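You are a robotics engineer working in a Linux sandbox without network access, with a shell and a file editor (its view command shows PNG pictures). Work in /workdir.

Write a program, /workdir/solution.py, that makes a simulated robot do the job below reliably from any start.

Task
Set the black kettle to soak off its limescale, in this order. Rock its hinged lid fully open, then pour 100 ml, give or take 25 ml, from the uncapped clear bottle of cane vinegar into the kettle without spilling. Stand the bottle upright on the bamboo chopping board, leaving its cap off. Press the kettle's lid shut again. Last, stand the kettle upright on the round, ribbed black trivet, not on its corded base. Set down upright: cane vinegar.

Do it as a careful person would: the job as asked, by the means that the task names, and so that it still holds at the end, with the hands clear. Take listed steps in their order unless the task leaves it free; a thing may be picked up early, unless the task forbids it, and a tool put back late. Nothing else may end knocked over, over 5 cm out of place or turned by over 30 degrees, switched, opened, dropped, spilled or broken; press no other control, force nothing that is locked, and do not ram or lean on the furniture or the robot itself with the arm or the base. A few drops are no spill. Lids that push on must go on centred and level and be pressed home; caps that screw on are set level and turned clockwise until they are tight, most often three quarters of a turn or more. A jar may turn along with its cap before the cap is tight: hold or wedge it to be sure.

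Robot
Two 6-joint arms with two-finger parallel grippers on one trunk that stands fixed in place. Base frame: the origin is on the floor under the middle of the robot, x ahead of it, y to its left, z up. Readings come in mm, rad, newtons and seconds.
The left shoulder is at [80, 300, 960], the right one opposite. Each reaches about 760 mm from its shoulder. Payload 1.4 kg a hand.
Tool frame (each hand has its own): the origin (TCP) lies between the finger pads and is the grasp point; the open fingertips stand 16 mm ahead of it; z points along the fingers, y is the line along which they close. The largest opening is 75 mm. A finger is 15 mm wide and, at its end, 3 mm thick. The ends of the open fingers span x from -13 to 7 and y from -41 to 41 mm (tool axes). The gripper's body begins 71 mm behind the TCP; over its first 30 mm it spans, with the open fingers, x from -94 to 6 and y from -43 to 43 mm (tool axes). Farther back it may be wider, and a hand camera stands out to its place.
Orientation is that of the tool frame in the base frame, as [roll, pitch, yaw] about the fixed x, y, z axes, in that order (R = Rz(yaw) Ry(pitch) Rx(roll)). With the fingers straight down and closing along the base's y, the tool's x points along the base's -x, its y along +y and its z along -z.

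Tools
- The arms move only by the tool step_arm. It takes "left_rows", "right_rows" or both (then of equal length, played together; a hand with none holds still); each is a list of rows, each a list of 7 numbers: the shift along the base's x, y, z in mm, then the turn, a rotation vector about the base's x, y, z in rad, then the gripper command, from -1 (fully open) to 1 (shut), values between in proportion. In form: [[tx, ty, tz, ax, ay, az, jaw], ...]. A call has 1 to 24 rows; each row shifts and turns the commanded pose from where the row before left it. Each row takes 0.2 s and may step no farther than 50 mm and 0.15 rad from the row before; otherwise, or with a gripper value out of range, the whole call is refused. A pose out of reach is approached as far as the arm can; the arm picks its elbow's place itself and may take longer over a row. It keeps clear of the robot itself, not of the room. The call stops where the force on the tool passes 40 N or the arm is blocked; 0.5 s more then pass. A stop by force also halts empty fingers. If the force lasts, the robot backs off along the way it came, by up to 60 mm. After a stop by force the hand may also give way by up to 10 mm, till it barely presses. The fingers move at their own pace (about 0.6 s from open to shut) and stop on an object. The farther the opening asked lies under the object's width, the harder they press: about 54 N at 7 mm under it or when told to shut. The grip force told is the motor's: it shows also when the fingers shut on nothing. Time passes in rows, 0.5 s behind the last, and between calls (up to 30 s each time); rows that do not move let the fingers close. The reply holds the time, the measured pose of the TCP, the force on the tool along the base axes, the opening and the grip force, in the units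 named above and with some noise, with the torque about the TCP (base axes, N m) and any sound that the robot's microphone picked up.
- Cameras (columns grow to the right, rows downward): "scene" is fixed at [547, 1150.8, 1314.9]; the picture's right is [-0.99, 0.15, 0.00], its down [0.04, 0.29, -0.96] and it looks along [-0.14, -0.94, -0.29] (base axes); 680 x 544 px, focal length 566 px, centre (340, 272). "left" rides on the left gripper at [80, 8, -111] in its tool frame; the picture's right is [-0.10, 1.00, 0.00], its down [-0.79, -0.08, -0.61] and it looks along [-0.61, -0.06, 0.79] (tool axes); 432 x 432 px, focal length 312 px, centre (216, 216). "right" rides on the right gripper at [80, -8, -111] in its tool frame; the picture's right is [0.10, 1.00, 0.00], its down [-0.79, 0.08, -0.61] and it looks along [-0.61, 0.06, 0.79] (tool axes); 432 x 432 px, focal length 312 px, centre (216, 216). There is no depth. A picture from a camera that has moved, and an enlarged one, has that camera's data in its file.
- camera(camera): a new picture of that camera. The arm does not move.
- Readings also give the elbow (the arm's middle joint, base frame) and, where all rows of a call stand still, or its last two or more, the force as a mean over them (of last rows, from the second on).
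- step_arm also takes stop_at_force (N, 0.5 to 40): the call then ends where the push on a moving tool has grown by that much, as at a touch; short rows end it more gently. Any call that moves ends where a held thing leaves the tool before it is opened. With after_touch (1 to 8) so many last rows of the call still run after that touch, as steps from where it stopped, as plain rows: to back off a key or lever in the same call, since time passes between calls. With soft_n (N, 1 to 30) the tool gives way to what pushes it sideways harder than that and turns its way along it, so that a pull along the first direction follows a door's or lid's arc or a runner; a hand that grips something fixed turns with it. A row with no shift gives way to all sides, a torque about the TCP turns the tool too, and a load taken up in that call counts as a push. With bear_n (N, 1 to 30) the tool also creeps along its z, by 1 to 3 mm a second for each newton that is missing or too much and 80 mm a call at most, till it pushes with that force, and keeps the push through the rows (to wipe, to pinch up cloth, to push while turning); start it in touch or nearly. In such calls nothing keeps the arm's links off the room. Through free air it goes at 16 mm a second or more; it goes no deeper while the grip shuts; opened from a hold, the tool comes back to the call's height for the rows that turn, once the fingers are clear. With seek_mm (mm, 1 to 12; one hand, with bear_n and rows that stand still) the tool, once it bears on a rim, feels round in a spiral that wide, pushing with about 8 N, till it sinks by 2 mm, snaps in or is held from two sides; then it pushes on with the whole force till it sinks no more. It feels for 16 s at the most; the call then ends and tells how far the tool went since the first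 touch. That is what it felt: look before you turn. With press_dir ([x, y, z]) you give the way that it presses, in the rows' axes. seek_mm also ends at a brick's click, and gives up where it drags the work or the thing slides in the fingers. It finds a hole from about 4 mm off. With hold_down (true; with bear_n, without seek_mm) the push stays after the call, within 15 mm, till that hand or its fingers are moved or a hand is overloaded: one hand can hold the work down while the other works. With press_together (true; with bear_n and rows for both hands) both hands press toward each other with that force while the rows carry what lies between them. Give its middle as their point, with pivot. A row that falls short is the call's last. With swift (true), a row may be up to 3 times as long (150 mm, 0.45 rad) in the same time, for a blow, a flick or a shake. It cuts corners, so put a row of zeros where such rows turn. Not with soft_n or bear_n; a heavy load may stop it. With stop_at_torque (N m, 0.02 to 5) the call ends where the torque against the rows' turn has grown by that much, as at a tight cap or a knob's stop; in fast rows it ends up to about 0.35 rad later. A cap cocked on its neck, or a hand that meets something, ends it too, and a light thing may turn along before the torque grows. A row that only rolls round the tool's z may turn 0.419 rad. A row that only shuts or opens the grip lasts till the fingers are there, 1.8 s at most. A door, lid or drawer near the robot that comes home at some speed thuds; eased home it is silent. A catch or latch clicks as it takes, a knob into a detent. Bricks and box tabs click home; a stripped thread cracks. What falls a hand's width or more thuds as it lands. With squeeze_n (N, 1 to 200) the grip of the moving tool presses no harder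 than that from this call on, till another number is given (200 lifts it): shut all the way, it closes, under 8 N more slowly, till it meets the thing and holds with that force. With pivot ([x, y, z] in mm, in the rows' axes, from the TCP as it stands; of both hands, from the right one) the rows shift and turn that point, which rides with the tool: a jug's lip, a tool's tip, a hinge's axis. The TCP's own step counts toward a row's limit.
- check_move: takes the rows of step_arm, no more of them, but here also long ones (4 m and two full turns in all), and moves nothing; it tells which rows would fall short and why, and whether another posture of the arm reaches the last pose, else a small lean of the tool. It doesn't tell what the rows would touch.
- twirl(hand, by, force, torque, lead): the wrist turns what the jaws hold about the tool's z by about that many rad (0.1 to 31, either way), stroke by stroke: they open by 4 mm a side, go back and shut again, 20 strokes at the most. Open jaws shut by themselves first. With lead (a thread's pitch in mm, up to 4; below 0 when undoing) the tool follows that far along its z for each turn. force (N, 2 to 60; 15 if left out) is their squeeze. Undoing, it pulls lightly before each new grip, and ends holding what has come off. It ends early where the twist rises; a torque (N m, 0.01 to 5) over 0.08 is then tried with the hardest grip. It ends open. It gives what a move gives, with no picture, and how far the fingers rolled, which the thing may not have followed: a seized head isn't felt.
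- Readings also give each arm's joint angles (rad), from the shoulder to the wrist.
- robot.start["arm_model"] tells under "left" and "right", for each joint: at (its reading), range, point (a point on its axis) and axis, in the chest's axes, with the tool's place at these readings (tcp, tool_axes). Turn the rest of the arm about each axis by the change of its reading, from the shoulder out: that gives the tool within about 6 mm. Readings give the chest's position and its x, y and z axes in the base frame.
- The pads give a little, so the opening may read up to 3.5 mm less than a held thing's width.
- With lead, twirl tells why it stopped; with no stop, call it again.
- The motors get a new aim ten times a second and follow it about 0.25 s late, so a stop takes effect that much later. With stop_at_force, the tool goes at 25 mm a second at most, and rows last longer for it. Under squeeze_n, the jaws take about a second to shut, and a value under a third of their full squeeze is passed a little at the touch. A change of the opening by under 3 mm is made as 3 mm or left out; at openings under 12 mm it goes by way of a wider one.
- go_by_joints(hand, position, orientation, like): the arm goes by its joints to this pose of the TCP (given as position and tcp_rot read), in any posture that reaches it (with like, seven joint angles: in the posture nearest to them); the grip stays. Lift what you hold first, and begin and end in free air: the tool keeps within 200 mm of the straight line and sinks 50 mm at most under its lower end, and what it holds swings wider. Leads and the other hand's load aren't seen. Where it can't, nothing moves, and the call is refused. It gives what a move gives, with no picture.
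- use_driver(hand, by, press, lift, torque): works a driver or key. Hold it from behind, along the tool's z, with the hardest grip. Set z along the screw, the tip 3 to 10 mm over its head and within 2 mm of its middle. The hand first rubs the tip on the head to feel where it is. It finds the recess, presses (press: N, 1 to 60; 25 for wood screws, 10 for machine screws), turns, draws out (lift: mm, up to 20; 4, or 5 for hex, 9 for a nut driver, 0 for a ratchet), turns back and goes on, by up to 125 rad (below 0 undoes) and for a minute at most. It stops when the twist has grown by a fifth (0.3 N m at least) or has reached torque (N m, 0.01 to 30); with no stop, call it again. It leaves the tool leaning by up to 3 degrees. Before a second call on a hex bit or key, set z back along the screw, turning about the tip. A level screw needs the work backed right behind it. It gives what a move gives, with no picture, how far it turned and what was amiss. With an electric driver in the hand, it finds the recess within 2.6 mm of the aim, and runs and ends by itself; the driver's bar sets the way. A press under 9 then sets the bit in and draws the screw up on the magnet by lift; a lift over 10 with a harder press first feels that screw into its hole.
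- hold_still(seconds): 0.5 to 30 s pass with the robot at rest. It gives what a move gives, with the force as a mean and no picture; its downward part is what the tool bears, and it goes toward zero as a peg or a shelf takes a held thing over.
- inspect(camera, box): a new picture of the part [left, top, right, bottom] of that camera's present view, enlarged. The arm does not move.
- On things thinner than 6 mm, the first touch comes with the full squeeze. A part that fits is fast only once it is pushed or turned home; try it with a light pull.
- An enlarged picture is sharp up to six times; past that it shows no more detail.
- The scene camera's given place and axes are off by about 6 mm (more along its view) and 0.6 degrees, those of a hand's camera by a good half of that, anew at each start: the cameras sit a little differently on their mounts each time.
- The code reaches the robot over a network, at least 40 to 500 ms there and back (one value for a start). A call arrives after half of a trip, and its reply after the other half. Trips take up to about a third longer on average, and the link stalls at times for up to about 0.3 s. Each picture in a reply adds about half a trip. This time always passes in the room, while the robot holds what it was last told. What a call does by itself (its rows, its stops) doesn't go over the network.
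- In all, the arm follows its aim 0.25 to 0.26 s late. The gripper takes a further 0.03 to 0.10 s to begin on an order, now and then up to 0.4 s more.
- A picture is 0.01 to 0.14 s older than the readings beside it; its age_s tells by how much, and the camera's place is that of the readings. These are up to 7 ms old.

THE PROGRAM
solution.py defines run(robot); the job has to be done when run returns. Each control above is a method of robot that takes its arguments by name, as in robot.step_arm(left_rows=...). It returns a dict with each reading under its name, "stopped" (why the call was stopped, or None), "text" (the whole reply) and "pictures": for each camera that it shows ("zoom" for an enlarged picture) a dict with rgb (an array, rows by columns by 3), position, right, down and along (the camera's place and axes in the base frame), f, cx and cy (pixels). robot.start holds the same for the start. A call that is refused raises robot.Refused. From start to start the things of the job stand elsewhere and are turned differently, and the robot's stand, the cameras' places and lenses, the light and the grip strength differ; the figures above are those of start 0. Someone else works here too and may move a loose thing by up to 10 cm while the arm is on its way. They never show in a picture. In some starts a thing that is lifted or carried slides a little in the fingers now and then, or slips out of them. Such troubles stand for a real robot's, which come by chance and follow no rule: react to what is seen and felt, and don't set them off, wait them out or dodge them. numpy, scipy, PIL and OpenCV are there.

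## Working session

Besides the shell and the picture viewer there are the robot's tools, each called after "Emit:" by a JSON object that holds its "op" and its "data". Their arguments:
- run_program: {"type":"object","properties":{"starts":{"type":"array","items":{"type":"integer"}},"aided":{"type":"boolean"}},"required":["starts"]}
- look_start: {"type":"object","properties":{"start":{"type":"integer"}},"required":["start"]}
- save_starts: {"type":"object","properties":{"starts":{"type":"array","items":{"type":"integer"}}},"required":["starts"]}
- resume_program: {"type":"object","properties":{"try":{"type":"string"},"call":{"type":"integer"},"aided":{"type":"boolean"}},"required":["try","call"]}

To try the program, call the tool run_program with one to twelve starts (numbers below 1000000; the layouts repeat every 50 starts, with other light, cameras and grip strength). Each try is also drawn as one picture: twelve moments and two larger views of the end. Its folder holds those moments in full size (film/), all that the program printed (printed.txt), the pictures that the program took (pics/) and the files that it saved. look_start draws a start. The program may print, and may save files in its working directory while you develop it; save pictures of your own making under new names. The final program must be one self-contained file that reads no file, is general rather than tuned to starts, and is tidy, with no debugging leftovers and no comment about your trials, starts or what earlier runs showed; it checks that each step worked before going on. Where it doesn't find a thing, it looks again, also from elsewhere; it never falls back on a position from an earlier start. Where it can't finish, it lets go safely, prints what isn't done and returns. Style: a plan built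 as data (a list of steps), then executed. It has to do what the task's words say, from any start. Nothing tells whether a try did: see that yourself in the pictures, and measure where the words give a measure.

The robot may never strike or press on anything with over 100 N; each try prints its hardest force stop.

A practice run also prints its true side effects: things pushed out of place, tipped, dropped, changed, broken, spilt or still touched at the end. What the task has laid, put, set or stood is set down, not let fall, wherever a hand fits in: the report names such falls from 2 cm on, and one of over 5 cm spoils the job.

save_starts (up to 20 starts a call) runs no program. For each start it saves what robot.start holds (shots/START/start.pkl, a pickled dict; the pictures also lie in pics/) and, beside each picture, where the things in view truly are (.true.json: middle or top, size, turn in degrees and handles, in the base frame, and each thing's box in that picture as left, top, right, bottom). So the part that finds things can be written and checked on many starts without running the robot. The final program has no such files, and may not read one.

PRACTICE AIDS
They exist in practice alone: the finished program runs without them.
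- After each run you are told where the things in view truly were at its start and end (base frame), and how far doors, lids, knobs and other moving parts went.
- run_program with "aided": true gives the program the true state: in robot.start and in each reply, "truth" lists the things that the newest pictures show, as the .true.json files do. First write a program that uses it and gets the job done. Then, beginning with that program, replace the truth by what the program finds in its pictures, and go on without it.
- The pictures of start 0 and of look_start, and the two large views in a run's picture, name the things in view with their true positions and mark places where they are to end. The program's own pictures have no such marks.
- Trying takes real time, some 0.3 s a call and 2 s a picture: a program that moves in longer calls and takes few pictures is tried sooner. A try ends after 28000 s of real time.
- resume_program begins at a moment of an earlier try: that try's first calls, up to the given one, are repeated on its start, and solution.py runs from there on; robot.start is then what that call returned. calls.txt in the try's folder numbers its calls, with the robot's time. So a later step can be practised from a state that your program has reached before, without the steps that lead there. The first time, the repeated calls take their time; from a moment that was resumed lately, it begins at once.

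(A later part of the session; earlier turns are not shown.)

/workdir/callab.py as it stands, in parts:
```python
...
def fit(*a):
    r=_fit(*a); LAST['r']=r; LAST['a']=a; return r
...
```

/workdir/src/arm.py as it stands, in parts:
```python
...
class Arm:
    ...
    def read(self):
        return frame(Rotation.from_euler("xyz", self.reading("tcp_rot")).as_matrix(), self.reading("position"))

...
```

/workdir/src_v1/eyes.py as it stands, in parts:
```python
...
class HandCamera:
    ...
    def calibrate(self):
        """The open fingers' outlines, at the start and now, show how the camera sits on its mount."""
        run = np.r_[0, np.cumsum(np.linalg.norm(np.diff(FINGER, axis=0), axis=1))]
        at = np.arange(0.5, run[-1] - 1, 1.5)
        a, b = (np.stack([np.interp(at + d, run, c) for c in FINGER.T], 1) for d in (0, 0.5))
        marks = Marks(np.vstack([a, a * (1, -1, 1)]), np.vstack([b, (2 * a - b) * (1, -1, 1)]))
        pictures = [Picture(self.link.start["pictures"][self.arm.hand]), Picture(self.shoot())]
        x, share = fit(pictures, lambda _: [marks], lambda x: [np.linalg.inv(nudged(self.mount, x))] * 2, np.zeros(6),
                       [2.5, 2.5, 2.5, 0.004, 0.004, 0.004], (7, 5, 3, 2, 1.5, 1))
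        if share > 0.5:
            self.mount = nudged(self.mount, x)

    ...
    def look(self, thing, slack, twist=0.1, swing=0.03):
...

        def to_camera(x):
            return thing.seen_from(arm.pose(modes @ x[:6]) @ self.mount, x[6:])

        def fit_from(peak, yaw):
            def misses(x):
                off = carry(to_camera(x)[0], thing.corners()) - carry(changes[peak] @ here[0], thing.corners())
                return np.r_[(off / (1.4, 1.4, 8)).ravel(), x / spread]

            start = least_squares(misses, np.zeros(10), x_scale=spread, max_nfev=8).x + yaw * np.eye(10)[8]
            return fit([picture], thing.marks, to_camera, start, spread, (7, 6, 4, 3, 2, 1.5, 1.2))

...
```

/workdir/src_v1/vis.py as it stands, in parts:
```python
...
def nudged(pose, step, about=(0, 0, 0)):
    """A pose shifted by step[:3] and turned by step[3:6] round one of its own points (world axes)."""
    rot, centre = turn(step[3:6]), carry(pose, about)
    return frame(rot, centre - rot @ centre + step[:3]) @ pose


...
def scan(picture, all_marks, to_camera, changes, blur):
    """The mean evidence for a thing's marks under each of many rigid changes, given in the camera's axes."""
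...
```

View /workdir/v.png

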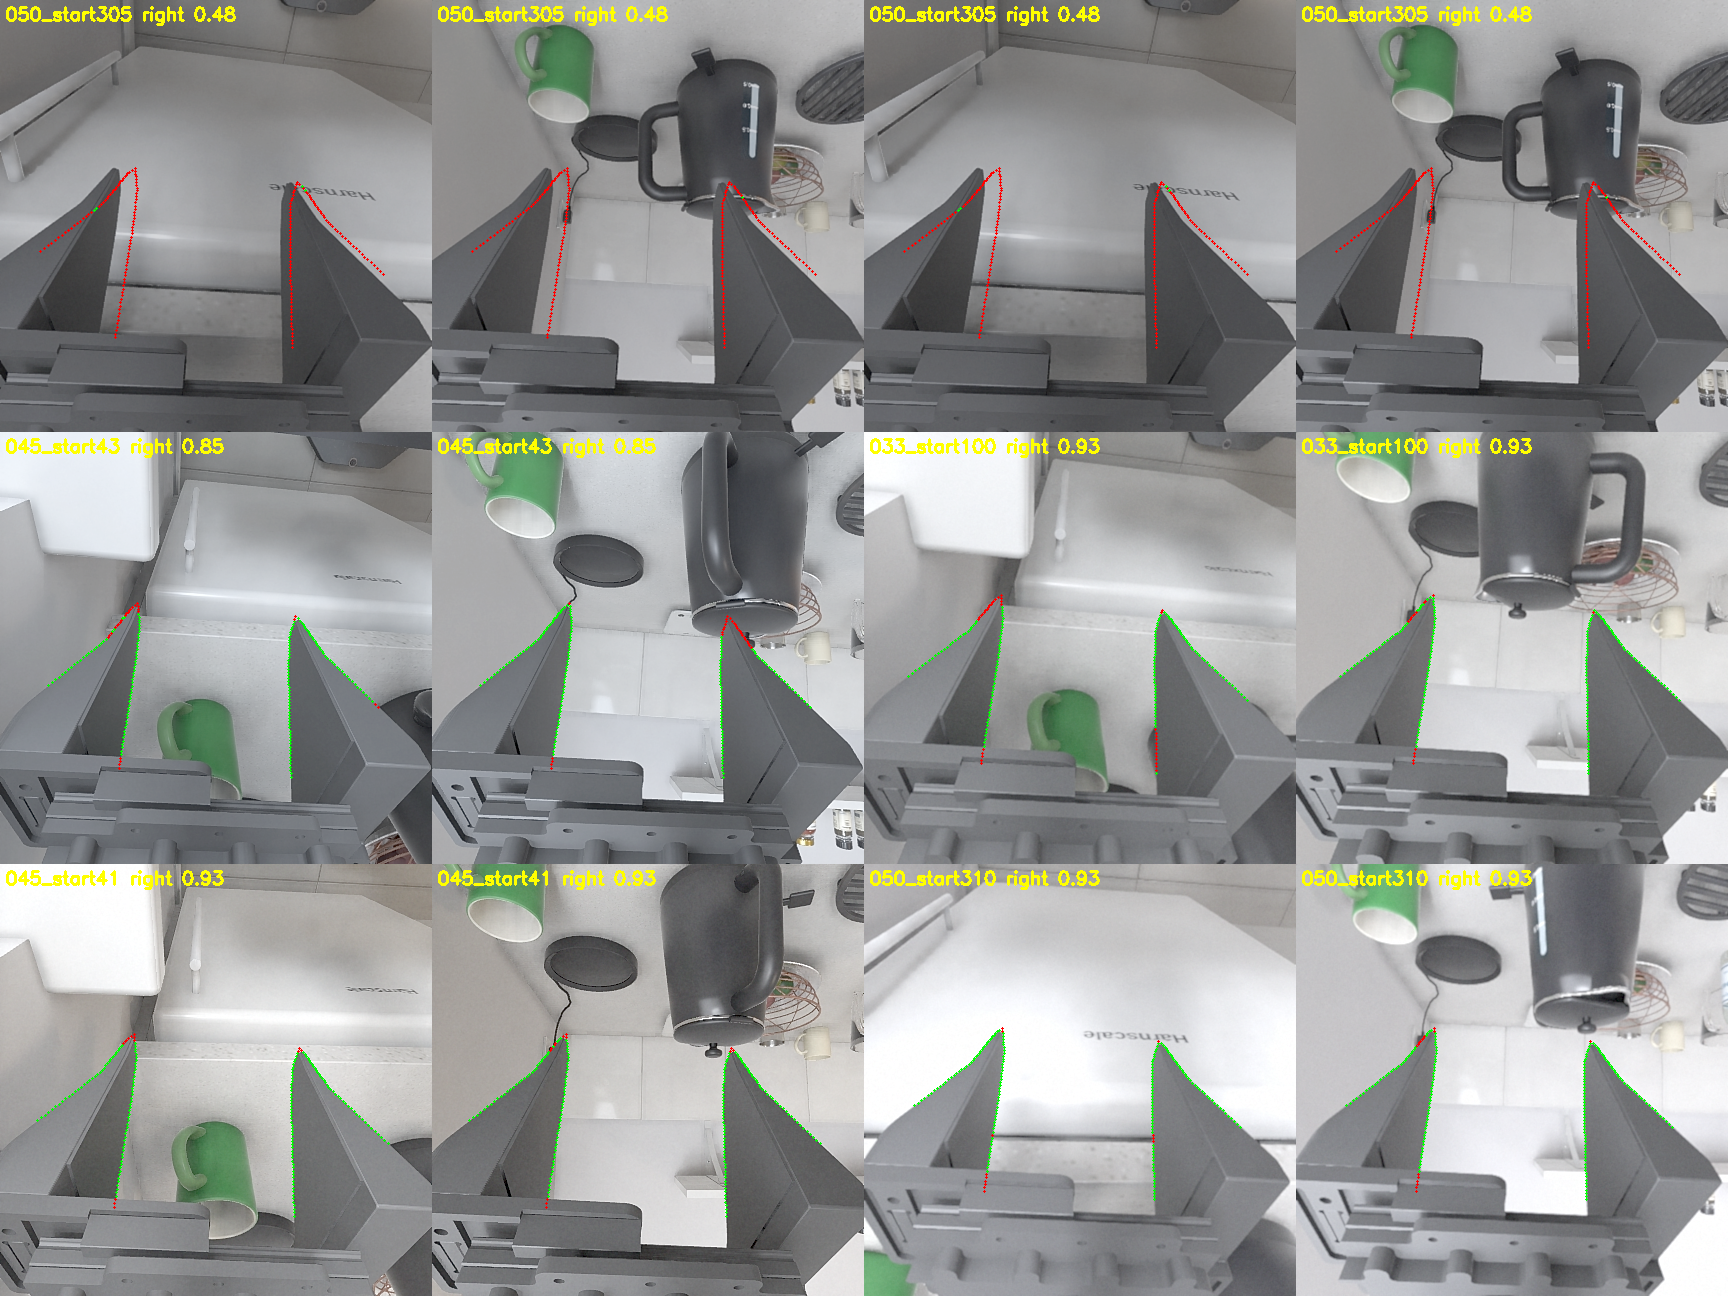

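```bash
cd /workdir && python3 - <<'E'
p='/workdir/src/eyes.py'; s=open(p).read()
old=s[s.index("        x, share = fit(pictures, lambda _: [marks]"):s.index("        if share > 0.5:\n            self.mount")]
new='''
        def to_camera(x):
            return [np.linalg.inv(nudged(self.mount, x))] * 2

        guesses = np.array([(*shift, 0, 0, 0) for shift in itertools.product(range(-16, 17, 2), repeat=3)], float)
        changes = np.array([to_camera(guess)[0] for guess in guesses]) @ self.mount
        scores = sum(scan(picture, [marks], to_camera(np.zeros(6)), changes, 2.0) for picture in pictures)
        x, share = fit(pictures, lambda _: [marks], to_camera, guesses[np.argmax(scores)],
                       [2.5, 2.5, 2.5, 0.004, 0.004, 0.004], (5, 3, 2, 1.5, 1))
'''
s=s.replace(old,new); open(p,'w').write(s)
E
time python3 callab.py | head -20; python3 seatlab.py; ls runs/050_start344/pics | grep png | tail -75 | tr '\n' ' '; tail -150 runs/050_start344/calls.txt | head -60 | awk '{printf "%s %s %s | ",$1,$2,$4}'
```

```text
104 sd [2.48 2.   3.14] [0.14 0.09 0.11] mean [ 0.03  0.09 -0.32]
0.85 045_start43 right [ 3.32 -0.8  -2.48] [-0.12 -0.09  0.05]
0.93 033_start100 right [-0.93 -0.47 -1.99] [ 0.07 -0.11 -0.08]
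0.93 045_start41 right [-0.37 -0.26  2.59] [-0.09  0.03  0.06]
0.93 050_start310 right [ 0.92 -0.54 -6.01] [-0.2   0.03  0.15]
0.94 033_start101 right [ 1.21 -0.1  -3.31] [ 0.08 -0.21 -0.09]
0.94 045_start43 left [ 3.88 -2.26 -2.79] [ 0.04 -0.03  0.09]
0.94 045_start44 right [ 2.27  0.39 -0.15] [-0.03 -0.11 -0.02]
0.94 050_start300 right [-5.13 -3.48  1.71] [ 0.17 -0.14  0.  ]
0.94 050_start301 right [-0.23  0.54  0.43] [-0.09 -0.1   0.06]
0.94 033_start113 right [ 3.68  0.92 -2.8 ] [ 0.24 -0.15 -0.22]
0.94 043_start20 right [-2.56 -3.24  3.93] [ 0.23  0.01 -0.11]
0.94 043_start21 right [ 3.12 -1.91 -5.22] [-0.1  -0.19  0.04]
0.94 044_start30 right [-1.09  1.76 -3.28] [-0.03 -0.17 -0.07]
0.94 044_start35 right [-1.53 -0.44 -3.29] [ 0.03  0.01 -0.05]
[0.94 0.95 0.96 0.96]
big 0.95 050_start344 right [-6.24  1.49  8.67] [ 0.21  0.03 -0.18]
big 0.95 044_start39 right [ 4.47 -0.91 -7.62] [-0.16 -0.13  0.11]
big 0.95 044_start31 left [ 5.07  2.6  -7.13] [ 0.   -0.13 -0.01]
big 0.93 050_start310 right [ 0.92 -0.54 -6.01] [-0.2   0.03  0.15]
147 0.67 [-3.39 -0.01  7.72] [-0.1  -0.74  0.31] [(24, 24), (9, 13), (11, 30), (12, 17), (0, 0)]
190 0.66 [29.82 -0.48  5.67] [ 0.1   1.32 -0.35] [(23, 24), (11, 15), (10, 28), (0, 0), (0, 0)]
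236 0.65 [ 0.53 -0.05  3.58] [-0.13 -0.43  0.39] [(18, 18), (10, 14), (10, 26), (12, 17), (0, 0)]
250 0.68 [0.57 0.01 3.56] [-0.15 -0.41  0.46] [(18, 18), (9, 14), (12, 26), (12, 17), (0, 0)]
263 0.69 [ 0.47 -0.23  3.67] [-0.04 -0.67  0.11] [(17, 18), (12, 14), (11, 26), (12, 17), (0, 0)]
289 0.66 [5.97 0.07 4.78] [ 0.01 -0.03 -0.04] [(16, 18), (13, 15), (10, 26), (12, 17), (0, 0)]
315 0.66 [18.63 -0.14  6.74] [ 0.05 -1.03 -0.15] [(19, 21), (12, 16), (9, 24), (0, 0), (0, 0)]
384 0.63 [-0.71  0.2   4.43] [-0.13 -0.67  0.39] [(19, 20), (9, 14), (9, 26), (12, 17), (0, 0)]
425 0.63 [0.84 0.06 3.85] [-0.22 -0.86  0.68] [(16, 18), (9, 14), (10, 26), (12, 17), (0, 0)]
437 0.67 [ 0.82 -0.03  3.89] [-0.17 -0.94  0.54] [(18, 18), (10, 14), (10, 26), (12, 17), (0, 0)]
508 0.55 [7.25 0.05 4.35] [-0.01 -1.72  0.02] [(14, 16), (10, 15), (10, 26), (7, 17), (0, 0)]
550 0.67 [0.72 0.09 3.84] [-0.12 -0.85  0.35] [(17, 19), (11, 14), (11, 26), (12, 17), (0, 0)]
877_right.png 882_zoom.png 891_right.png 904_zoom.png 905_zoom.png 906_zoom.png 907_zoom.png 908_zoom.png 909_zoom.png 910_zoom.png 912_right.png 914_zoom.png 915_zoom.png 916_zoom.png 917_zoom.png 918_zoom.png 920_right.png 922_right.png 923_right.png 926_zoom.png 927_zoom.png 928_zoom.png 929_zoom.png 930_zoom.png 931_zoom.png 932_zoom.png 934_right.png 936_zoom.png 937_zoom.png 938_zoom.png 939_zoom.png 940_zoom.png 942_right.png 944_right.png 945_right.png 947_zoom.png 948_zoom.png 949_zoom.png 950_zoom.png 951_zoom.png 952_zoom.png 953_zoom.png 955_right.png 957_zoom.png 958_zoom.png 959_zoom.png 960_zoom.png 961_zoom.png 963_right.png 965_right.png 966_right.png 969_zoom.png 970_zoom.png 971_zoom.png 972_zoom.png 973_zoom.png 974_zoom.png 975_zoom.png 977_right.png 979_zoom.png 980_zoom.png 981_zoom.png 982_zoom.png 983_zoom.png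 985_right.png 987_right.png 988_right.png 990_zoom.png 991_zoom.png 992_zoom.png 993_zoom.png 994_zoom.png 995_zoom.png 996_zoom.png 998_right.png 880 1164.5 inspect | 881 1165.2 inspect | 882 1165.9 inspect | 883 1169.0 step_arm | 884 1169.4 camera | 885 1173.2 step_arm | 886 1173.6 camera | 887 1174.6 camera | 888 1179.5 step_arm | 889 1179.9 inspect | 890 1181.1 inspect | 891 1181.8 inspect | 892 1183.0 inspect | 893 1184.4 inspect | 894 1185.8 inspect | 895 1187.2 inspect | 896 1190.1 step_arm | 897 1190.5 camera | 898 1193.6 step_arm | 899 1194.0 inspect | 900 1194.7 inspect | 901 1195.4 inspect | 902 1196.2 inspect | 903 1196.9 inspect | 904 1200.0 step_arm | 905 1200.4 camera | 906 1203.8 step_arm | 907 1204.3 camera | 908 1205.5 camera | 909 1210.9 step_arm | 910 1211.3 inspect | 911 1212.7 inspect | 912 1213.4 inspect | 913 1214.8 inspect | 914 1216.1 inspect | 915 1217.5 inspect | 916 1218.9 inspect | 917 1221.8 step_arm | 918 1222.2 camera | 919 1226.0 step_arm | 920 1226.4 inspect | 921 1227.2 inspect | 922 1227.9 inspect | 923 1228.6 inspect | 924 1229.4 inspect | 925 1232.5 step_arm | 926 1232.9 camera | 927 1236.3 step_arm | 928 1236.8 camera | 929 1238.0 camera | 930 1243.2 step_arm | 931 1243.6 inspect | 932 1244.9 inspect | 933 1245.7 inspect | 934 1247.1 inspect | 935 1248.4 inspect | 936 1249.8 inspect | 937 1251.1 inspect | 938 1254.2 step_arm | 939 1254.7 camera | 
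real	0m29.183s
user	0m28.040s
sys	0m2.182s
```

View /workdir/runs/050_start344/film.png

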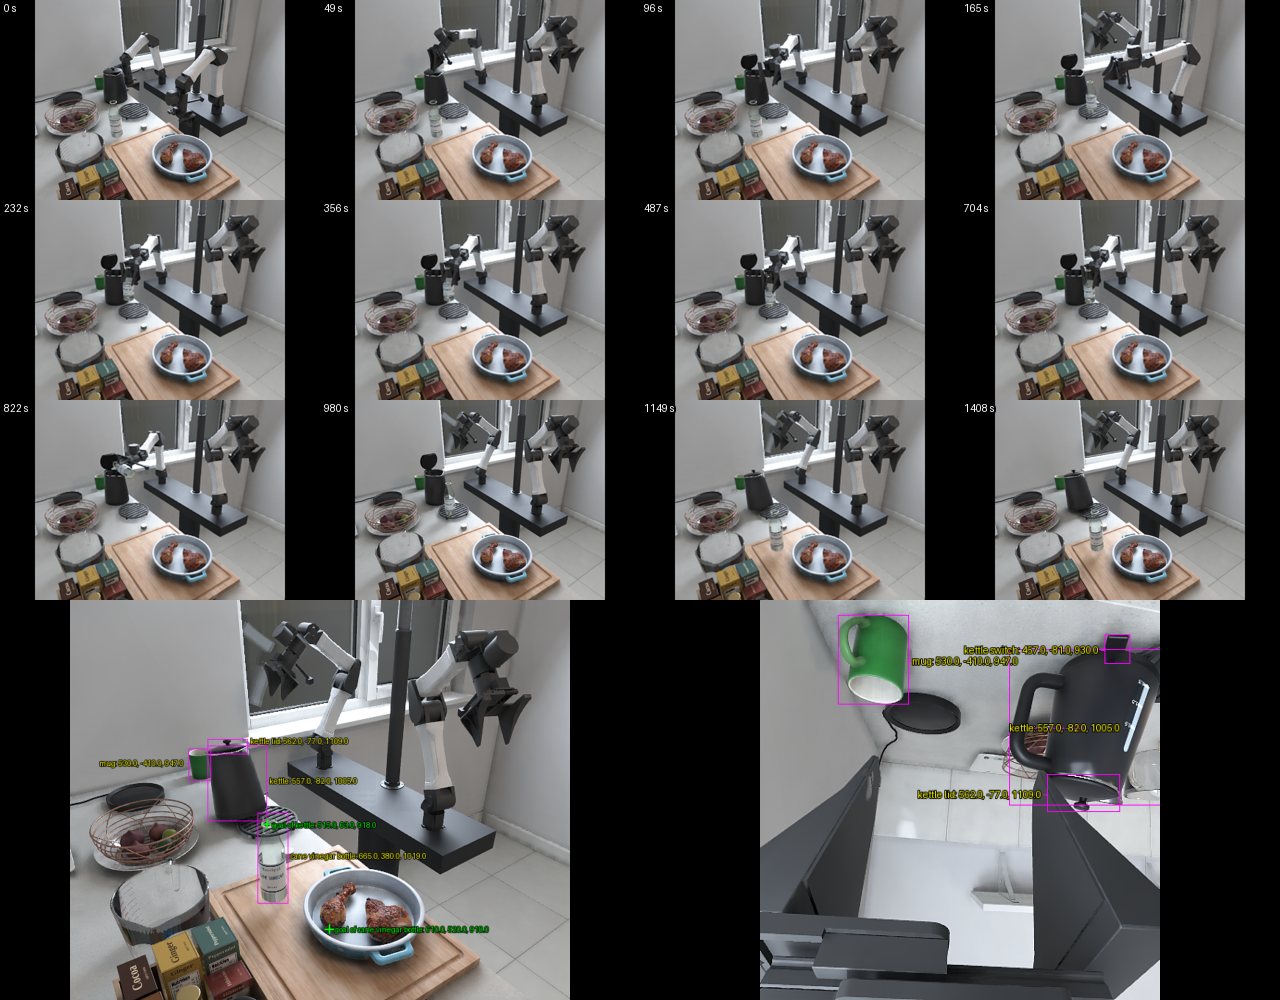

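```bash
cd /workdir; ls; wc -l src/*.py solution.py; ls runs | tail -20
```

```text
b1.py
bl.py
build.py
c1.py
c10.py
c11.py
c12.py
c13.py
c14.py
c15.py
c16.py
c17.py
c2.py
c3.py
c4.py
c5.py
c6.py
c7.py
c8.py
c9.py
callab.py
cmd.py
cmp_weigh.py
e1.py
e10.py
e11.py
e12.py
e2.py
e3.py
e4.py
e5.py
e6.py
e7.py
e8.py
e9.py
f1.py
f2.py
final_v1.py
final_v2.py
force0.py
h1.py
k1.py
k2.py
kc.py
kett.pkl
kin.py
kref.py
kshape.py
lag.py
lev.py
lg.py
lv2.py
lv3.py
m1.py
mk.sh
mont.py
off.py
pics
pv.py
r1.py
res.py
rp.py
rp2.py
runs
seatlab.py
sheet.py
shots
solution.py
src
src_bak_028
src_bak_2000
src_bak_2100
src_old
src_v1
start0
t1.py
t2.py
t3.py
t4.py
tab.py
triv.pkl
v
v.png
w1.py
w2.py
w3.py
weighs.pkl
wg.py
wg2.py
   267 src/arm.py
    69 src/dev.py
    54 src/dev2.py
    72 src/dev3.py
    76 src/dev4.py
   100 src/dev5.py
   283 src/eyes.py
   614 src/job.py
    46 src/kettle.py
    84 src/kin.py
   171 src/things.py
   201 src/vis.py
  1605 solution.py
  3642 total
045_start49
046_start44
047_start44
048_start44
049_start22
049_start24
049_start33
049_start44
050_start300
050_start301
050_start302
050_start303
050_start304
050_start305
050_start306
050_start307
050_start308
050_start309
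050_start310
050_start344
```

```bash
cd /workdir; cat src/job.py
```

```text
# ---------------------------------------------------------------- the job

REST = {"left": frame(aim(70, 46), (125, 478, 1200)), "right": frame(aim(0, 46), (250, -300, 1200))}
LOOKOUTS = {"left": [frame(aim(-30, 60), (265, 182, 1190)), frame(aim(5, 60), (295, 320, 1190))],
            "right": [frame(aim(20, 60), (282, -219, 1190))]}
CLUTTER, CARRY = 100.0, 30.0
NECK, BELLY, HANDLE_GRIP = 178.0, 88.0, np.array([125.0, 0, 102])
KETTLE_WEIGHT, BOTTLE_WEIGHT, NEWTONS_PER_ML = 11.8, 0.15, 0.0097
WANTED_ML, LEEWAY_ML = 100.0, 25.0
# How much (ml) the bottle's shape keeps back at each tilt (degrees).
TILTS = np.array([70.0, 74, 77, 80, 83, 86, 88, 90, 92, 94, 96])
KEPT_ML = np.array([349.0, 328, 302, 261, 207, 151, 114, 79, 48, 22, 7])


def ranked(*choices):
    """All combinations of some lists of choices, those from the fronts of the lists first."""
    combinations = sorted(itertools.product(*map(enumerate, choices)), key=lambda c: sum(rank for rank, _ in c))
    return [[value for _, value in combination] for combination in combinations]


def choose(arm, path_of, options, posts, least, fingers=True):
    """The first path that the arm can follow at some distance from the posts."""
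    for option in options:
        path = path_of(*option)
        if all(arm.room(pose) > 0.03 and arm.clear(pose, posts, fingers) > least for pose in path):
            return path
    raise Trouble(f"the {arm.hand} arm has no clear way")


def grip_at(point, yaw, pitch, depth=0.0):
    rot = aim(yaw, pitch)
    return frame(rot, point + depth * rot[:, 2])


def riding(pose, start, end):
    """Where a pose goes that is fixed to something which moves from start to end."""
    return end @ np.linalg.inv(start) @ pose


def at_height(pose, height):
    return shifted(pose, (height - pose[2, 3]) * Z)


def tilt_of(pose):
    return np.degrees(np.arccos(np.clip(pose[2, 2], -1, 1)))


def tilt_keeping(content):
    return np.interp(-content, -KEPT_ML, TILTS)


def aside(a, b):
    """The distance between two places, seen from above."""
    return np.linalg.norm(a[:2] - b[:2])


class Job:
    def __init__(self, link):
        self.link, self.scene = link, SceneCamera(link)
        self.left, self.right = Arm(link, "left"), Arm(link, "right")
        self.eyes = {arm: HandCamera(link, arm) for arm in (self.right, self.left)}
        self.kettle, self.bottle, self.trivet = Kettle(), Bottle(), Trivet()
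        self.things = [self.kettle, self.bottle, self.trivet]
        self.sightings, self.alarms, self.spot = {}, 0, None
        self.scale, self.tare, self.full, self.content, self.lags = None, None, None, 220.0, [2.0]

    # ---- getting about and looking

    def posts(self, clutter=25.0, without=None):
        known = [thing for thing in self.things if thing.pose is not None and thing is not without]
        return np.vstack([counter_post(clutter)] + [thing.posts() for thing in known])

    def level_at(self, place):
        """The height of what a thing stands on at a place."""
        on_trivet = self.trivet.pose is not None and aside(place, self.trivet.place()) < 85
        on_board = self.spot is not None and aside(place, self.spot) < 85
        return COUNTER + LEDGE * (on_trivet or on_board)

    def rest(self, arm):
        if apart(arm.goal, REST[arm.hand])[0] > 40:
            arm.travel(REST[arm.hand], self.posts(CLUTTER))

    def get_ready(self):
        for arm, eye in self.eyes.items():
            arm.follow([shifted(arm.goal, X * min(0.0, 245 - arm.goal[0, 3]))])
            arm.travel(frame(aim(0, 46), (250, BASE[arm.hand][1], 1200)), self.posts(0))
            eye.calibrate()
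            self.rest(arm)

    def from_lookouts(self, arm, seek):
        """The first thing that seek makes of a hand's pictures of the counter, or None."""
        found = None
        for pose in LOOKOUTS[arm.hand]:
            arm.travel(pose, self.posts(CLUTTER))
            found = seek(self.eyes[arm].take())
            if found is not None:
                break
        self.rest(arm)
        return found

    def survey(self):
        """Find every thing: with the scene camera or, where that fails, with the hands' cameras."""
        self.sightings = {}
        for thing in self.things:
            if thing is self.trivet and self.kettle.place()[2] > COUNTER:
                continue
            found = self.sightings[thing] = self.scene.find(thing)
            for arm in self.eyes:
                found = found or self.from_lookouts(arm, lambda p: recognise(search(p, thing), lambda _: p, SHAKY))
            if not found:
                raise Trouble(f"the {thing.name} is not to be seen")
            found.stand(COUNTER if thing is self.trivet else self.level_at(found.place()))
            self.scene.calibrate([sighting for sighting in self.sightings.values() if sighting])
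            thing.pose, thing.lid, thing.doubt = found.pose, found.lid, 12.0 if self.sightings[thing] else 25.0
        for thing, sighting in self.sightings.items():
            thing.pose = (sighting or thing).pose
        self.link.note("survey", [t for t in self.sightings.values() if t])

    def covering(self, thing):
        """The parts of the arms and of the other things, which may hide some of a thing from the scene camera."""
        left_out = [thing] + [arm.load.thing for arm in self.eyes if arm.load]
        others = [other for other in (self.kettle, self.bottle) if other not in left_out]
        parts = [other.parts(*other.seen_from(np.eye(4))) for other in others] + [arm.parts() for arm in self.eyes]
        return sum(parts, [])

    def check_unmoved(self, thing):
        """Make sure with the scene camera that nobody has moved a thing since it was last sighted."""
        sighting = self.alarms < 3 and self.sightings.get(thing)
        if sighting and self.scene.shift_since(sighting, self.covering(thing)) > 18:
            self.alarms += 1
            raise Trouble(f"the {thing.name} is not where it was last seen")

    def view(self, arm, thing, distance, elevation):
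        """Look at the whole of a thing with a hand's camera."""
        target = thing.centre()

        def path_of(round_by, lower, farther):
            yaw, down = arm.radial(target) + round_by, elevation - lower
            eye = target - (distance + farther) * aim(yaw, down)[:, 2]
            return [frame(aim(yaw, down + 38), eye) @ frame(position=-self.eyes[arm].mount[:3, 3])]

        options = ranked((0, 10, -10, 20, -20), (0, 6, -6, 12, -12, 18), (0, 30, -30, 60, 90, 130))
        arm.travel(choose(arm, path_of, options, self.posts(60), 30)[0], self.posts(CLUTTER))
        if thing.has_front and thing.doubt:
            self.eyes[arm].find_front(thing)
        self.eyes[arm].look(thing, max(thing.doubt, 12.0), 0.15)

    def make_sure_of(self, *things):
        for thing in things:
            if thing.doubt:
                self.view(self.right, thing, 335, 30 if thing is self.trivet else 25)

    # ---- taking hold and letting go

    def reach(self, arm, thing, grip, stops, jaw=-1.0):
        """Bring the open fingers to a grip, looking at the thing from each stop (distance back, rise) on the way."""
        relative = np.linalg.inv(thing.pose) @ grip
        arm.jaw = jaw
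        for k, stop in enumerate(stops):
            pose = drawn_back(thing.pose @ relative, *stop)
            if k:
                arm.way_out = (jaw, *stops[0])
                arm.follow([pose], 15)
            else:
                arm.travel(pose, self.posts(CLUTTER))
            arm.settle(2.0 if k else 5.0)
            self.eyes[arm].look(thing, 4.0 if k else 7.0, 0.03)
        arm.follow([thing.pose @ relative], 10)
        arm.settle(1.2)

    def pinch(self, arm, squeeze, least, most):
        gap = arm.grip(1, squeeze_n=squeeze)
        self.link.note("pinch", arm)
        if not least < gap < most:
            raise Trouble(f"the {arm.hand} fingers closed to {gap:.0f} mm")

    def take_up(self, arm, thing, weight):
        seat = np.linalg.inv(arm.goal) @ thing.pose
        arm.load = Load(thing, arm.goal, seat, arm.reading("finger_gap"))
        arm.weight, arm.centre = weight, carry(seat, 0.6 * thing.middle * Z)

    def holds(self, arm):
        return abs(arm.reading("finger_gap") - arm.load.gap) < arm.load.thing.taper

    def check_held(self, arm):
        if not self.holds(arm):
            raise Trouble(f"the {arm.load.thing.name} has slipped from its grip")

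    def check_seat(self, arm, most):
        """Make sure that the load is in the fingers and has slid no more than so many mm."""
        self.check_held(arm)
        self.eyes[arm].look_at_load()
        crept = abs(arm.reading("finger_gap") - arm.load.gap) > 2.4
        if crept or apart(arm.load.home @ arm.load.seat, arm.load.thing.pose)[0] > most:
            raise Trouble(f"the {arm.load.thing.name} has slid in the fingers")

    def let_go(self, arm):
        """Open the fingers and draw them back the way they came."""
        if arm.load:
            thing = arm.load.thing
            thing.pose = arm.pose() @ arm.load.seat
            thing.stand(self.level_at(thing.place()))
        arm.load, arm.weight = None, 0.0
        if arm.way_out:
            jaw, back, rise = arm.way_out
            arm.grip(jaw)
            arm.goal, arm.trim, arm.way_out = arm.pose(), np.zeros(6), None
            arm.follow([drawn_back(arm.goal, 0.4 * back, 0.5 * rise), drawn_back(arm.goal, back, rise)], 15)
        arm.jaw = -1.0

    def put_back(self, arm):
        """Stand a load where it came from. A kettle that has slipped is only lowered where it is."""
        if arm.load and arm.load.thing is self.bottle and self.holds(arm):
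            self.stand_bottle(arm, arm.load.home)
        elif arm.load and arm.load.thing is self.kettle and arm.reading("finger_gap") > 8:
            if self.holds(arm) and aside(arm.goal[:3, 3], arm.load.home[:3, 3]) > 10:
                self.haul(arm, arm.load.home)
            self.lower_kettle(arm, at_height(arm.goal, arm.load.home[2, 3]))
        self.let_go(arm)

    def withdraw(self):
        """Put back what is held, let go, and take both hands out of the way."""
        for arm in self.eyes:
            for action in (self.put_back, self.put_back, self.let_go, self.rest):
                with contextlib.suppress(Trouble):
                    action(arm)

    # ---- the kettle and its lid

    def kettle_errand(self):
        """The turn and the shift that would put the kettle close by the trivet, with its handle to the right."""
        away = self.kettle.place() - self.trivet.place()
        shift = away * (212 / np.linalg.norm(away) - 1)
        return wrap(np.radians(self.right.radial(self.kettle.place() + shift) - 98) - self.kettle.yaw()), shift

    def walk_kettle(self, angle, shift):
        """Turn the kettle by the knob of its shut lid. Twisting it to and fro lets it shift without tipping."""
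        arm, kettle = self.right, self.kettle
        twists = int(np.clip(np.linalg.norm(shift) / 22 - abs(angle) + 0.6, 0, 4))
        shift = shift * min(1.0, 25 * (abs(angle) + twists) / np.linalg.norm(shift))

        def path_of(pitch, round_by, share):
            end = 1.04 * share * angle
            turns = np.array([0, end] + [end - np.copysign(0.5, angle), end] * twists)
            run = np.r_[0, np.cumsum(np.abs(np.diff(turns)))]
            knob = carry(kettle.pose, KNOB)
            grip = grip_at(knob, arm.radial(knob) - np.degrees(turns.min() + turns.max()) / 2 + round_by, pitch, -5)
            marks = np.union1d(run, np.arange(0, run[-1], 0.1))[1:]
            steps = [np.r_[shift[:2] * share * mark / run[-1], np.interp(mark, run, turns)] for mark in marks]
            path = [riding(grip, kettle.pose, kettle.moved(step)) for step in steps]
            return [drawn_back(grip, 80, 25), grip, *path, drawn_back(path[-1], 80, 25)]

        options = [[*option, share] for share in (1, 0.7, 0.45)
                   for option in ranked((34, 38, 42, 30, 46), (0, 8, -8, 16, -16, 24, -24))]
        _, grip, *path, _ = choose(arm, path_of, options, self.posts(), 8, fingers=False)
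        planned = kettle.pose
        self.reach(arm, kettle, grip, [(80, 25), (12, 8)])
        self.pinch(arm, 200, 17, 28)
        self.take_up(arm, kettle, 0.0)
        try:
            arm.follow([riding(pose, planned, kettle.pose) for pose in path], 12, 0.07)
        finally:
            self.let_go(arm)
        self.eyes[arm].look(kettle, 8.0, 0.12)

    def turn_kettle(self):
        """Leave the kettle so that the right hand can work its lid and its handle."""
        self.make_sure_of(self.trivet, self.kettle)
        for _ in range(7):
            angle, shift = self.kettle_errand()
            self.link.note("errand", angle, shift)
            if abs(angle) < 0.17 and np.linalg.norm(shift) < 16:
                return
            self.walk_kettle(angle / np.ceil(abs(angle) / 1.3), shift)
        raise Trouble("the kettle does not turn")

    def swing_lid(self, angle):
        """Take the lid by its knob and lead it round its hinge."""
        arm, kettle = self.right, self.kettle
        self.make_sure_of(kettle)

        def path_of(pitch, round_by):
            grip = grip_at(KNOB, 90 + round_by, pitch, -4)
            count = int(abs(angle - kettle.lid) / 0.07) + 2
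            path = [kettle.pose @ lid_frame(a) @ grip for a in np.linspace(kettle.lid, angle, count)]
            return [drawn_back(path[0], 80, 25), *path, drawn_back(path[-1], 80, 25)]

        options = ranked((30, 34, 26, 38, 42), (0, 8, -8, 16, -16, 24, -24))
        posts = np.vstack([self.posts(without=kettle), kettle.at(kettle.pose).posts()])
        _, grip, *path, _ = choose(arm, path_of, options, posts, 5, fingers=False)
        planned = kettle.pose
        self.reach(arm, kettle, grip, [(80, 15), (15, 0)] if kettle.lid > 0.5 else [(80, 25), (12, 8)])
        self.pinch(arm, 25, 8, 28)
        arm.follow([riding(pose, planned, kettle.pose) for pose in path], 8, 0.07)
        kettle.lid = np.clip(angle, 0, LID_OPEN)

    def open_lid(self):
        if self.kettle.lid < 0.2:
            self.turn_kettle()
        self.swing_lid(LID_OPEN + 0.07)
        self.let_go(self.right)
        self.eyes[self.right].look(self.kettle, 6.0, 0.05, 0.1)
        if self.kettle.lid < LID_OPEN - 0.1:
            raise Trouble("the lid is not fully open")

    def shut_lid(self):
        arm = self.right
        self.view(arm, self.kettle, 360, 20)
        self.swing_lid(0.0)
        shut = arm.goal
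        arm.follow([shifted(shut, -35 * Z)], 8)
        arm.follow([shut], 15)
        self.let_go(arm)
        self.eyes[arm].look(self.kettle, 6.0, 0.05, 0.1)
        if self.kettle.lid > 0.06:
            raise Trouble("the lid is not shut")

    def haul(self, arm, end):
        """Lift the kettle and bring it over where the tool's pose would stand it, in short steps.
        The soft arm lags so far under this weight that it can stop in the air only when it goes by its joints."""
        height = end[2, 3] + COUNTER + LEDGE + CARRY - (end @ arm.load.seat)[2, 3]
        for pose in arm.line([at_height(arm.goal, height), at_height(end, height)], 16):
            arm.goal = pose
            arm.anchor(arm.order_for(pose))
            self.link.note("hauled", arm)
            self.check_held(arm)
            arm.retrim(0.5)

    def lower_kettle(self, arm, end):
        """Ease the kettle down till the arm bears none of its weight and leans on the handle lightly."""
        arm.goal, arm.trim = end, np.zeros(6)
        arm.send([arm.order_for(shifted(end, -20 * Z), 0.0)], 49, 0.148, stop_at_force=40)
        self.link.note("down", arm)

    def kettle_to_trivet(self):
        arm, kettle = self.right, self.kettle
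        self.make_sure_of(self.trivet, kettle)
        target = self.trivet.landing()
        if aside(kettle.place(), target) < 25:
            return

        def path_of(pitch, round_by, spin):
            grip = kettle.pose @ grip_at(HANDLE_GRIP, 90 + round_by, pitch, 8)
            stood = nudged(kettle.pose, np.r_[target - kettle.place(), 0, 0, np.radians(spin)])
            down = riding(grip, kettle.pose, stood)
            return [drawn_back(grip, 80, 15), grip, shifted(grip, 130 * Z), shifted(down, 130 * Z), down,
                    drawn_back(down, 80, 15)]

        turning = arm.radial(target) - arm.radial(kettle.place())
        options = ranked((20, 24, 28), (0, -6, 6), turning + np.array([-10, 0, -25, 15]))
        _, grip, _, _, down, _ = choose(arm, path_of, options, self.posts(10, kettle), 15)
        end = riding(kettle.pose, grip, down)
        self.reach(arm, kettle, grip, [(80, 15), (40, 5)], -0.4)
        self.pinch(arm, 200, 15, 30)
        self.check_unmoved(self.trivet)
        self.take_up(arm, kettle, KETTLE_WEIGHT)
        for share in (0.3, 0.6, 0.9):
            arm.anchor(arm.order_for(arm.goal, share))
        self.haul(arm, arm.goal)
        self.check_seat(arm, 22)
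        down = end @ np.linalg.inv(arm.load.seat)
        self.haul(arm, down)
        self.lower_kettle(arm, down)
        sunk = down[2, 3] - arm.pose()[2, 3]
        self.let_go(arm)
        if sunk > 11:
            self.trivet.pose = None
            raise Trouble("the trivet is not under the kettle")
        self.eyes[arm].look(kettle, 8.0)
        self.rest(arm)
        if aside(kettle.place(), target) > 25:
            raise Trouble("the kettle is off the middle of the trivet")

    # ---- the bottle

    def lift_bottle(self, arm, height):
        self.take_up(arm, self.bottle, BOTTLE_WEIGHT + NEWTONS_PER_ML * self.content)
        arm.send([arm.order_for(arm.goal, share) for share in (0.25, 0.5, 0.75, 1)], 10, 0.04)
        arm.follow([shifted(arm.goal, height * Z)], 8)
        arm.settle(4.0, 2)

    def stand_bottle(self, arm, end, stand=None):
        """Bring the bottle to where the tool's pose would stand it, and lower it till it rests there."""
        foot = riding(self.bottle.pose, arm.load.home, end)[:3, 3]
        end = shifted(end, foot - (end @ arm.load.seat)[:3, 3])
        height = end[2, 3] + COUNTER + LEDGE + CARRY - foot[2]
        arm.follow([at_height(arm.goal, max(height, arm.goal[2, 3])), at_height(end, height)], 18)
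        arm.settle(5.0, 2)
        if stand:
            self.check_unmoved(stand)
        arm.follow([shifted(end, 10 * Z)], 6)
        gaps = [np.inf] * 4 + [(arm.pose() @ arm.load.seat)[2, 3] - foot[2]]
        for rise in range(6, -60, -4):
            arm.follow([shifted(end, rise * Z)], 2)
            gaps.append((arm.pose() @ arm.load.seat)[2, 3] - foot[2])
            self.link.note("sink", rise, gaps[-2] - gaps[-1], gaps[-1])
            if gaps[-3 if gaps[-1] < 7 else -6] - gaps[-1] < 2.8:
                break
        self.link.note("down", arm)
        if gaps[-1] > 15:
            raise Trouble("something is under the bottle")

    def release_bottle(self, arm):
        self.let_go(arm)
        self.eyes[arm].look(self.bottle, 10.0)
        self.rest(arm)

    def carry_bottle(self, target, stand=None):
        """With the left hand, take the bottle by its neck and stand it at a place."""
        arm, bottle = self.left, self.bottle
        self.rest(self.right)
        self.view(arm, bottle, 290, 15)
        neck, height = bottle.place() + NECK * Z, COUNTER + LEDGE + CARRY + NECK

        def path_of(pitch, round_by):
            grip = grip_at(neck, arm.radial(neck) + round_by, pitch)
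            end = grip_at(target + NECK * Z, arm.radial(target) + round_by, pitch)
            over = [between(at_height(grip, height), at_height(end, height), t) for t in (0, 0.5, 1)]
            return [drawn_back(grip, 90, 15), grip, *over, end, drawn_back(end, 90, 15)]

        options = ranked((12, 8, 16, 4, 20, 0, 25, -4, 30, -8), (0, 10, -10, 20, -20))
        _, grip, *_, end, _ = choose(arm, path_of, options, self.posts(20, bottle), 15)
        self.reach(arm, bottle, grip, [(90, 15), (30, 0)])
        self.pinch(arm, 30, 20, 32)
        self.lift_bottle(arm, height - neck[2])
        self.check_seat(arm, 10)
        self.stand_bottle(arm, end, stand)
        self.release_bottle(arm)
        if aside(bottle.place(), target) > 30:
            raise Trouble("the bottle does not stand where it should")

    def bottle_to_trivet(self):
        self.make_sure_of(self.trivet)
        if aside(self.bottle.place(), self.trivet.landing()) > 30:
            self.carry_bottle(self.trivet.landing(), self.trivet)

    def bottle_to_board(self):
        if self.spot is None:
            self.spot = free_spot(self.scene.take(), self.trivet.place())
        if self.spot is None:
            self.spot = self.from_lookouts(self.left, lambda picture: free_spot(picture, self.trivet.place()))
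        if self.spot is None:
            raise Trouble("no free place on the chopping board is to be seen")
        self.link.note("spot", self.spot)
        if aside(self.bottle.place(), self.spot) > 30:
            self.carry_bottle(self.spot)

    # ---- weighing and pouring

    def belly_grip(self, foot):
        arm = self.right

        def path_of(pitch, round_by):
            grip = grip_at(foot + BELLY * Z, arm.radial(foot) + round_by, pitch, 2)
            return [drawn_back(grip, 100, 15), grip, shifted(grip, 90 * Z)]

        options = ranked((18, 21, 24, 27, 30), (0, -8, 8, -16, 16, -24, 24))
        return choose(arm, path_of, options, self.posts(18, self.bottle), 12)[1]

    def weigh(self):
        """The load on the right hand (N, but for a constant), from how far its soft joints give.
        Coming to the same place from above and from below cancels their friction."""
        arm = self.right
        arm.trim = np.zeros(6)
        arm.follow([self.scale], 20)
        order, dither, gives = arm.order_for(self.scale), np.array([0, 0.03, 0.03, 0.06, 0, 0]), []
        arm.anchor(order)
        for side in [-1] + [1, -1] * 4:
            arm.send([order + side * share * dither for share in (0.6, 1, 0.75, 0.5, 0.25, 0, 0)], 49, 0.148)
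            gives.append(arm.joints() - order)
        per_newton = sag("right", joints_of_pose("right", self.scale), 1.0, np.zeros(3))
        trust = STIFFNESS * per_newton * (0, 1, 1, 1, 0, 0)
        self.link.note("weigh", np.array(gives[1:]), per_newton, trust)
        return np.mean(gives[1:], 0) @ trust / (per_newton @ trust)

    def weigh_empty_hand(self):
        self.make_sure_of(self.trivet)
        self.scale = shifted(self.belly_grip(self.trivet.landing()), 55 * Z)
        self.right.travel(self.scale, self.posts(CLUTTER))
        self.tare = self.weigh()

    def weigh_bottle(self):
        """How much is in the held bottle (ml)."""
        weight = self.weigh() - self.tare
        self.check_seat(self.right, 22)
        self.right.weight = weight
        return (weight - BOTTLE_WEIGHT) / NEWTONS_PER_ML

    def pour_down_to(self, wish):
        """One go. The flow stops some degrees behind what the bottle's shape would say; weighing shows that lag."""
        reached = self.tip(tilt_keeping(wish) + np.mean(self.lags))
        weighed = self.weigh_bottle()
        self.lags.append(reached - tilt_keeping(weighed))
        by_shape = np.interp(reached - np.mean(self.lags), TILTS, KEPT_ML)
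        self.content = (weighed + min(by_shape, self.content)) / 2
        self.link.note("poured", self.full, self.content, reached, self.lags[-1], weighed)

    def tip(self, tilt):
        """Tip the bottle over the kettle's mouth, let it run till it stops, and right it. Returns the tilt reached."""
        arm, kettle, seat = self.right, self.kettle, self.right.load.seat
        facing = np.arctan2(*self.scale[1::-1, 2])
        upright = turn(Z * (facing - np.arctan2(*arm.load.home[1::-1, 2]))) @ self.bottle.pose[:3, :3]

        def pose_at(degrees, yaw):
            a, along = np.radians(degrees), heading(yaw)
            rot = turn(along * a) @ turn(Z * (yaw - facing)) @ upright
            height = max(60, 67 / np.tan(a) + 29 / np.sin(a) + 28)
            lip = kettle.place() + (RIM + height) * Z - 20 * np.cross(along, Z)
            return frame(rot, lip - rot @ (LIP * Z)) @ np.linalg.inv(seat)

        def path_of(round_by):
            yaw = kettle.yaw() + np.radians(90 + round_by)
            poses = [pose_at(degrees, yaw) for degrees in (55, 62, 68, tilt - 6, tilt - 3, tilt)]
            return [at_height(between(self.scale, poses[0], 0.4), poses[0][2, 3]), *poses]

        options = ranked((0, 8, -8, 16, -16, 24, -24))
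        *lead, nearer, near, last = choose(arm, path_of, options, self.posts(without=self.bottle), -3, fingers=False)
        try:
            arm.follow(lead, 20, 0.09)
            arm.settle(3.0)
            self.check_unmoved(kettle)
            arm.follow([nearer, near], 6, 0.012)
            behind = tilt - 3 - tilt_of(arm.pose() @ seat)
            axis = unit(np.cross(Z, (last @ seat)[:3, 2]))
            arm.follow([nudged(last, np.r_[0, 0, 0, axis * np.radians(behind)])], 4, 0.007)
            for _ in range(5):
                self.link.call("hold_still", seconds=1)
            self.link.note("tip", arm, seat, tilt)
            return tilt_of(arm.pose() @ seat)
        finally:
            now = tilt_of(arm.pose() @ seat)
            arm.follow([pose for pose in lead[::-1] if tilt_of(pose @ seat) < now] + [self.scale], 20, 0.07)

    def pour(self):
        """Pour in two or three goes, weighing the bottle before and after each."""
        arm, kettle, bottle = self.right, self.kettle, self.bottle
        self.bottle_to_trivet()
        self.view(arm, kettle, 335, 25)
        if kettle.lid < LID_OPEN - 0.15:
            self.open_lid()
        self.sightings[kettle] = self.scene.confirm(kettle, self.covering(kettle), 40.0)
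        self.view(arm, bottle, 290, 15)
        self.reach(arm, bottle, self.belly_grip(bottle.place()), [(100, 15), (50, 0)])
        self.pinch(arm, 28, 50, 61)
        self.lift_bottle(arm, 50)
        self.check_seat(arm, 12)
        self.content = (self.weigh_bottle() + self.weigh_bottle()) / 2
        self.full = self.full or self.content
        for _ in range(6):
            missing = WANTED_ML - (self.full - self.content)
            if missing < 12:
                break
            self.pour_down_to(self.content - (60 if missing > 85 else missing - 3))
        self.stand_bottle(arm, arm.load.home)
        self.release_bottle(arm)
        poured = self.full - self.content
        if poured < WANTED_ML - LEEWAY_ML:
            raise Trouble(f"only {poured:.0f} ml have run out")
        print(f"Poured {poured:.0f} ml by weight" + ", which is too much" * bool(poured > WANTED_ML + LEEWAY_ML))

    def check_result(self):
        self.view(self.right, self.kettle, 335, 25)
        if self.kettle.lid > 0.2:
            self.shut_lid()
        self.kettle_to_trivet()
        self.rest(self.right)
        if aside(self.bottle.place(), self.spot) > 50:
            self.bottle_to_board()
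        elif self.bottle.doubt == 0 and not self.scene.confirm(self.bottle, [], 20.0):
            raise Trouble("the bottle is not where it was stood")


# ---------------------------------------------------------------- the plan

TRIES = 10
PLAN = [
    ("take the hands out of the view", Job.get_ready),
    ("find the kettle, the bottle and the trivet", Job.survey),
    ("turn the kettle so that its lid and handle are in reach", Job.turn_kettle),
    ("rock the lid fully open", Job.open_lid),
    ("weigh the empty pouring hand", Job.weigh_empty_hand),
    ("pass the bottle to the pouring hand by way of the trivet", Job.bottle_to_trivet),
    ("pour 100 ml of vinegar into the kettle", Job.pour),
    ("stand the bottle on the chopping board", Job.bottle_to_board),
    ("press the lid shut", Job.shut_lid),
    ("stand the kettle on the trivet", Job.kettle_to_trivet),
    ("see that all stands where it should", Job.check_result),
]


def carry_out(job, words, step):
    """Try a step until its checks pass. After any trouble the hands withdraw and everything is looked at anew."""
    for attempt in range(TRIES):
        try:
            if attempt and step is not Job.survey:
                job.survey()
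            step(job)
            return True
        except (Trouble, ValueError, IndexError, cv2.error) as trouble:
            print(f"Trouble with '{words}': {trouble}")
            job.link.note("trouble")
            job.withdraw()
    return False


def run(robot):
    job = Job(Link(robot))
    for number, (words, step) in enumerate(PLAN):
        if not carry_out(job, words, step):
            print("Not done: " + "; ".join(words for words, _ in PLAN[number:]))
            return
    print("Done")
```

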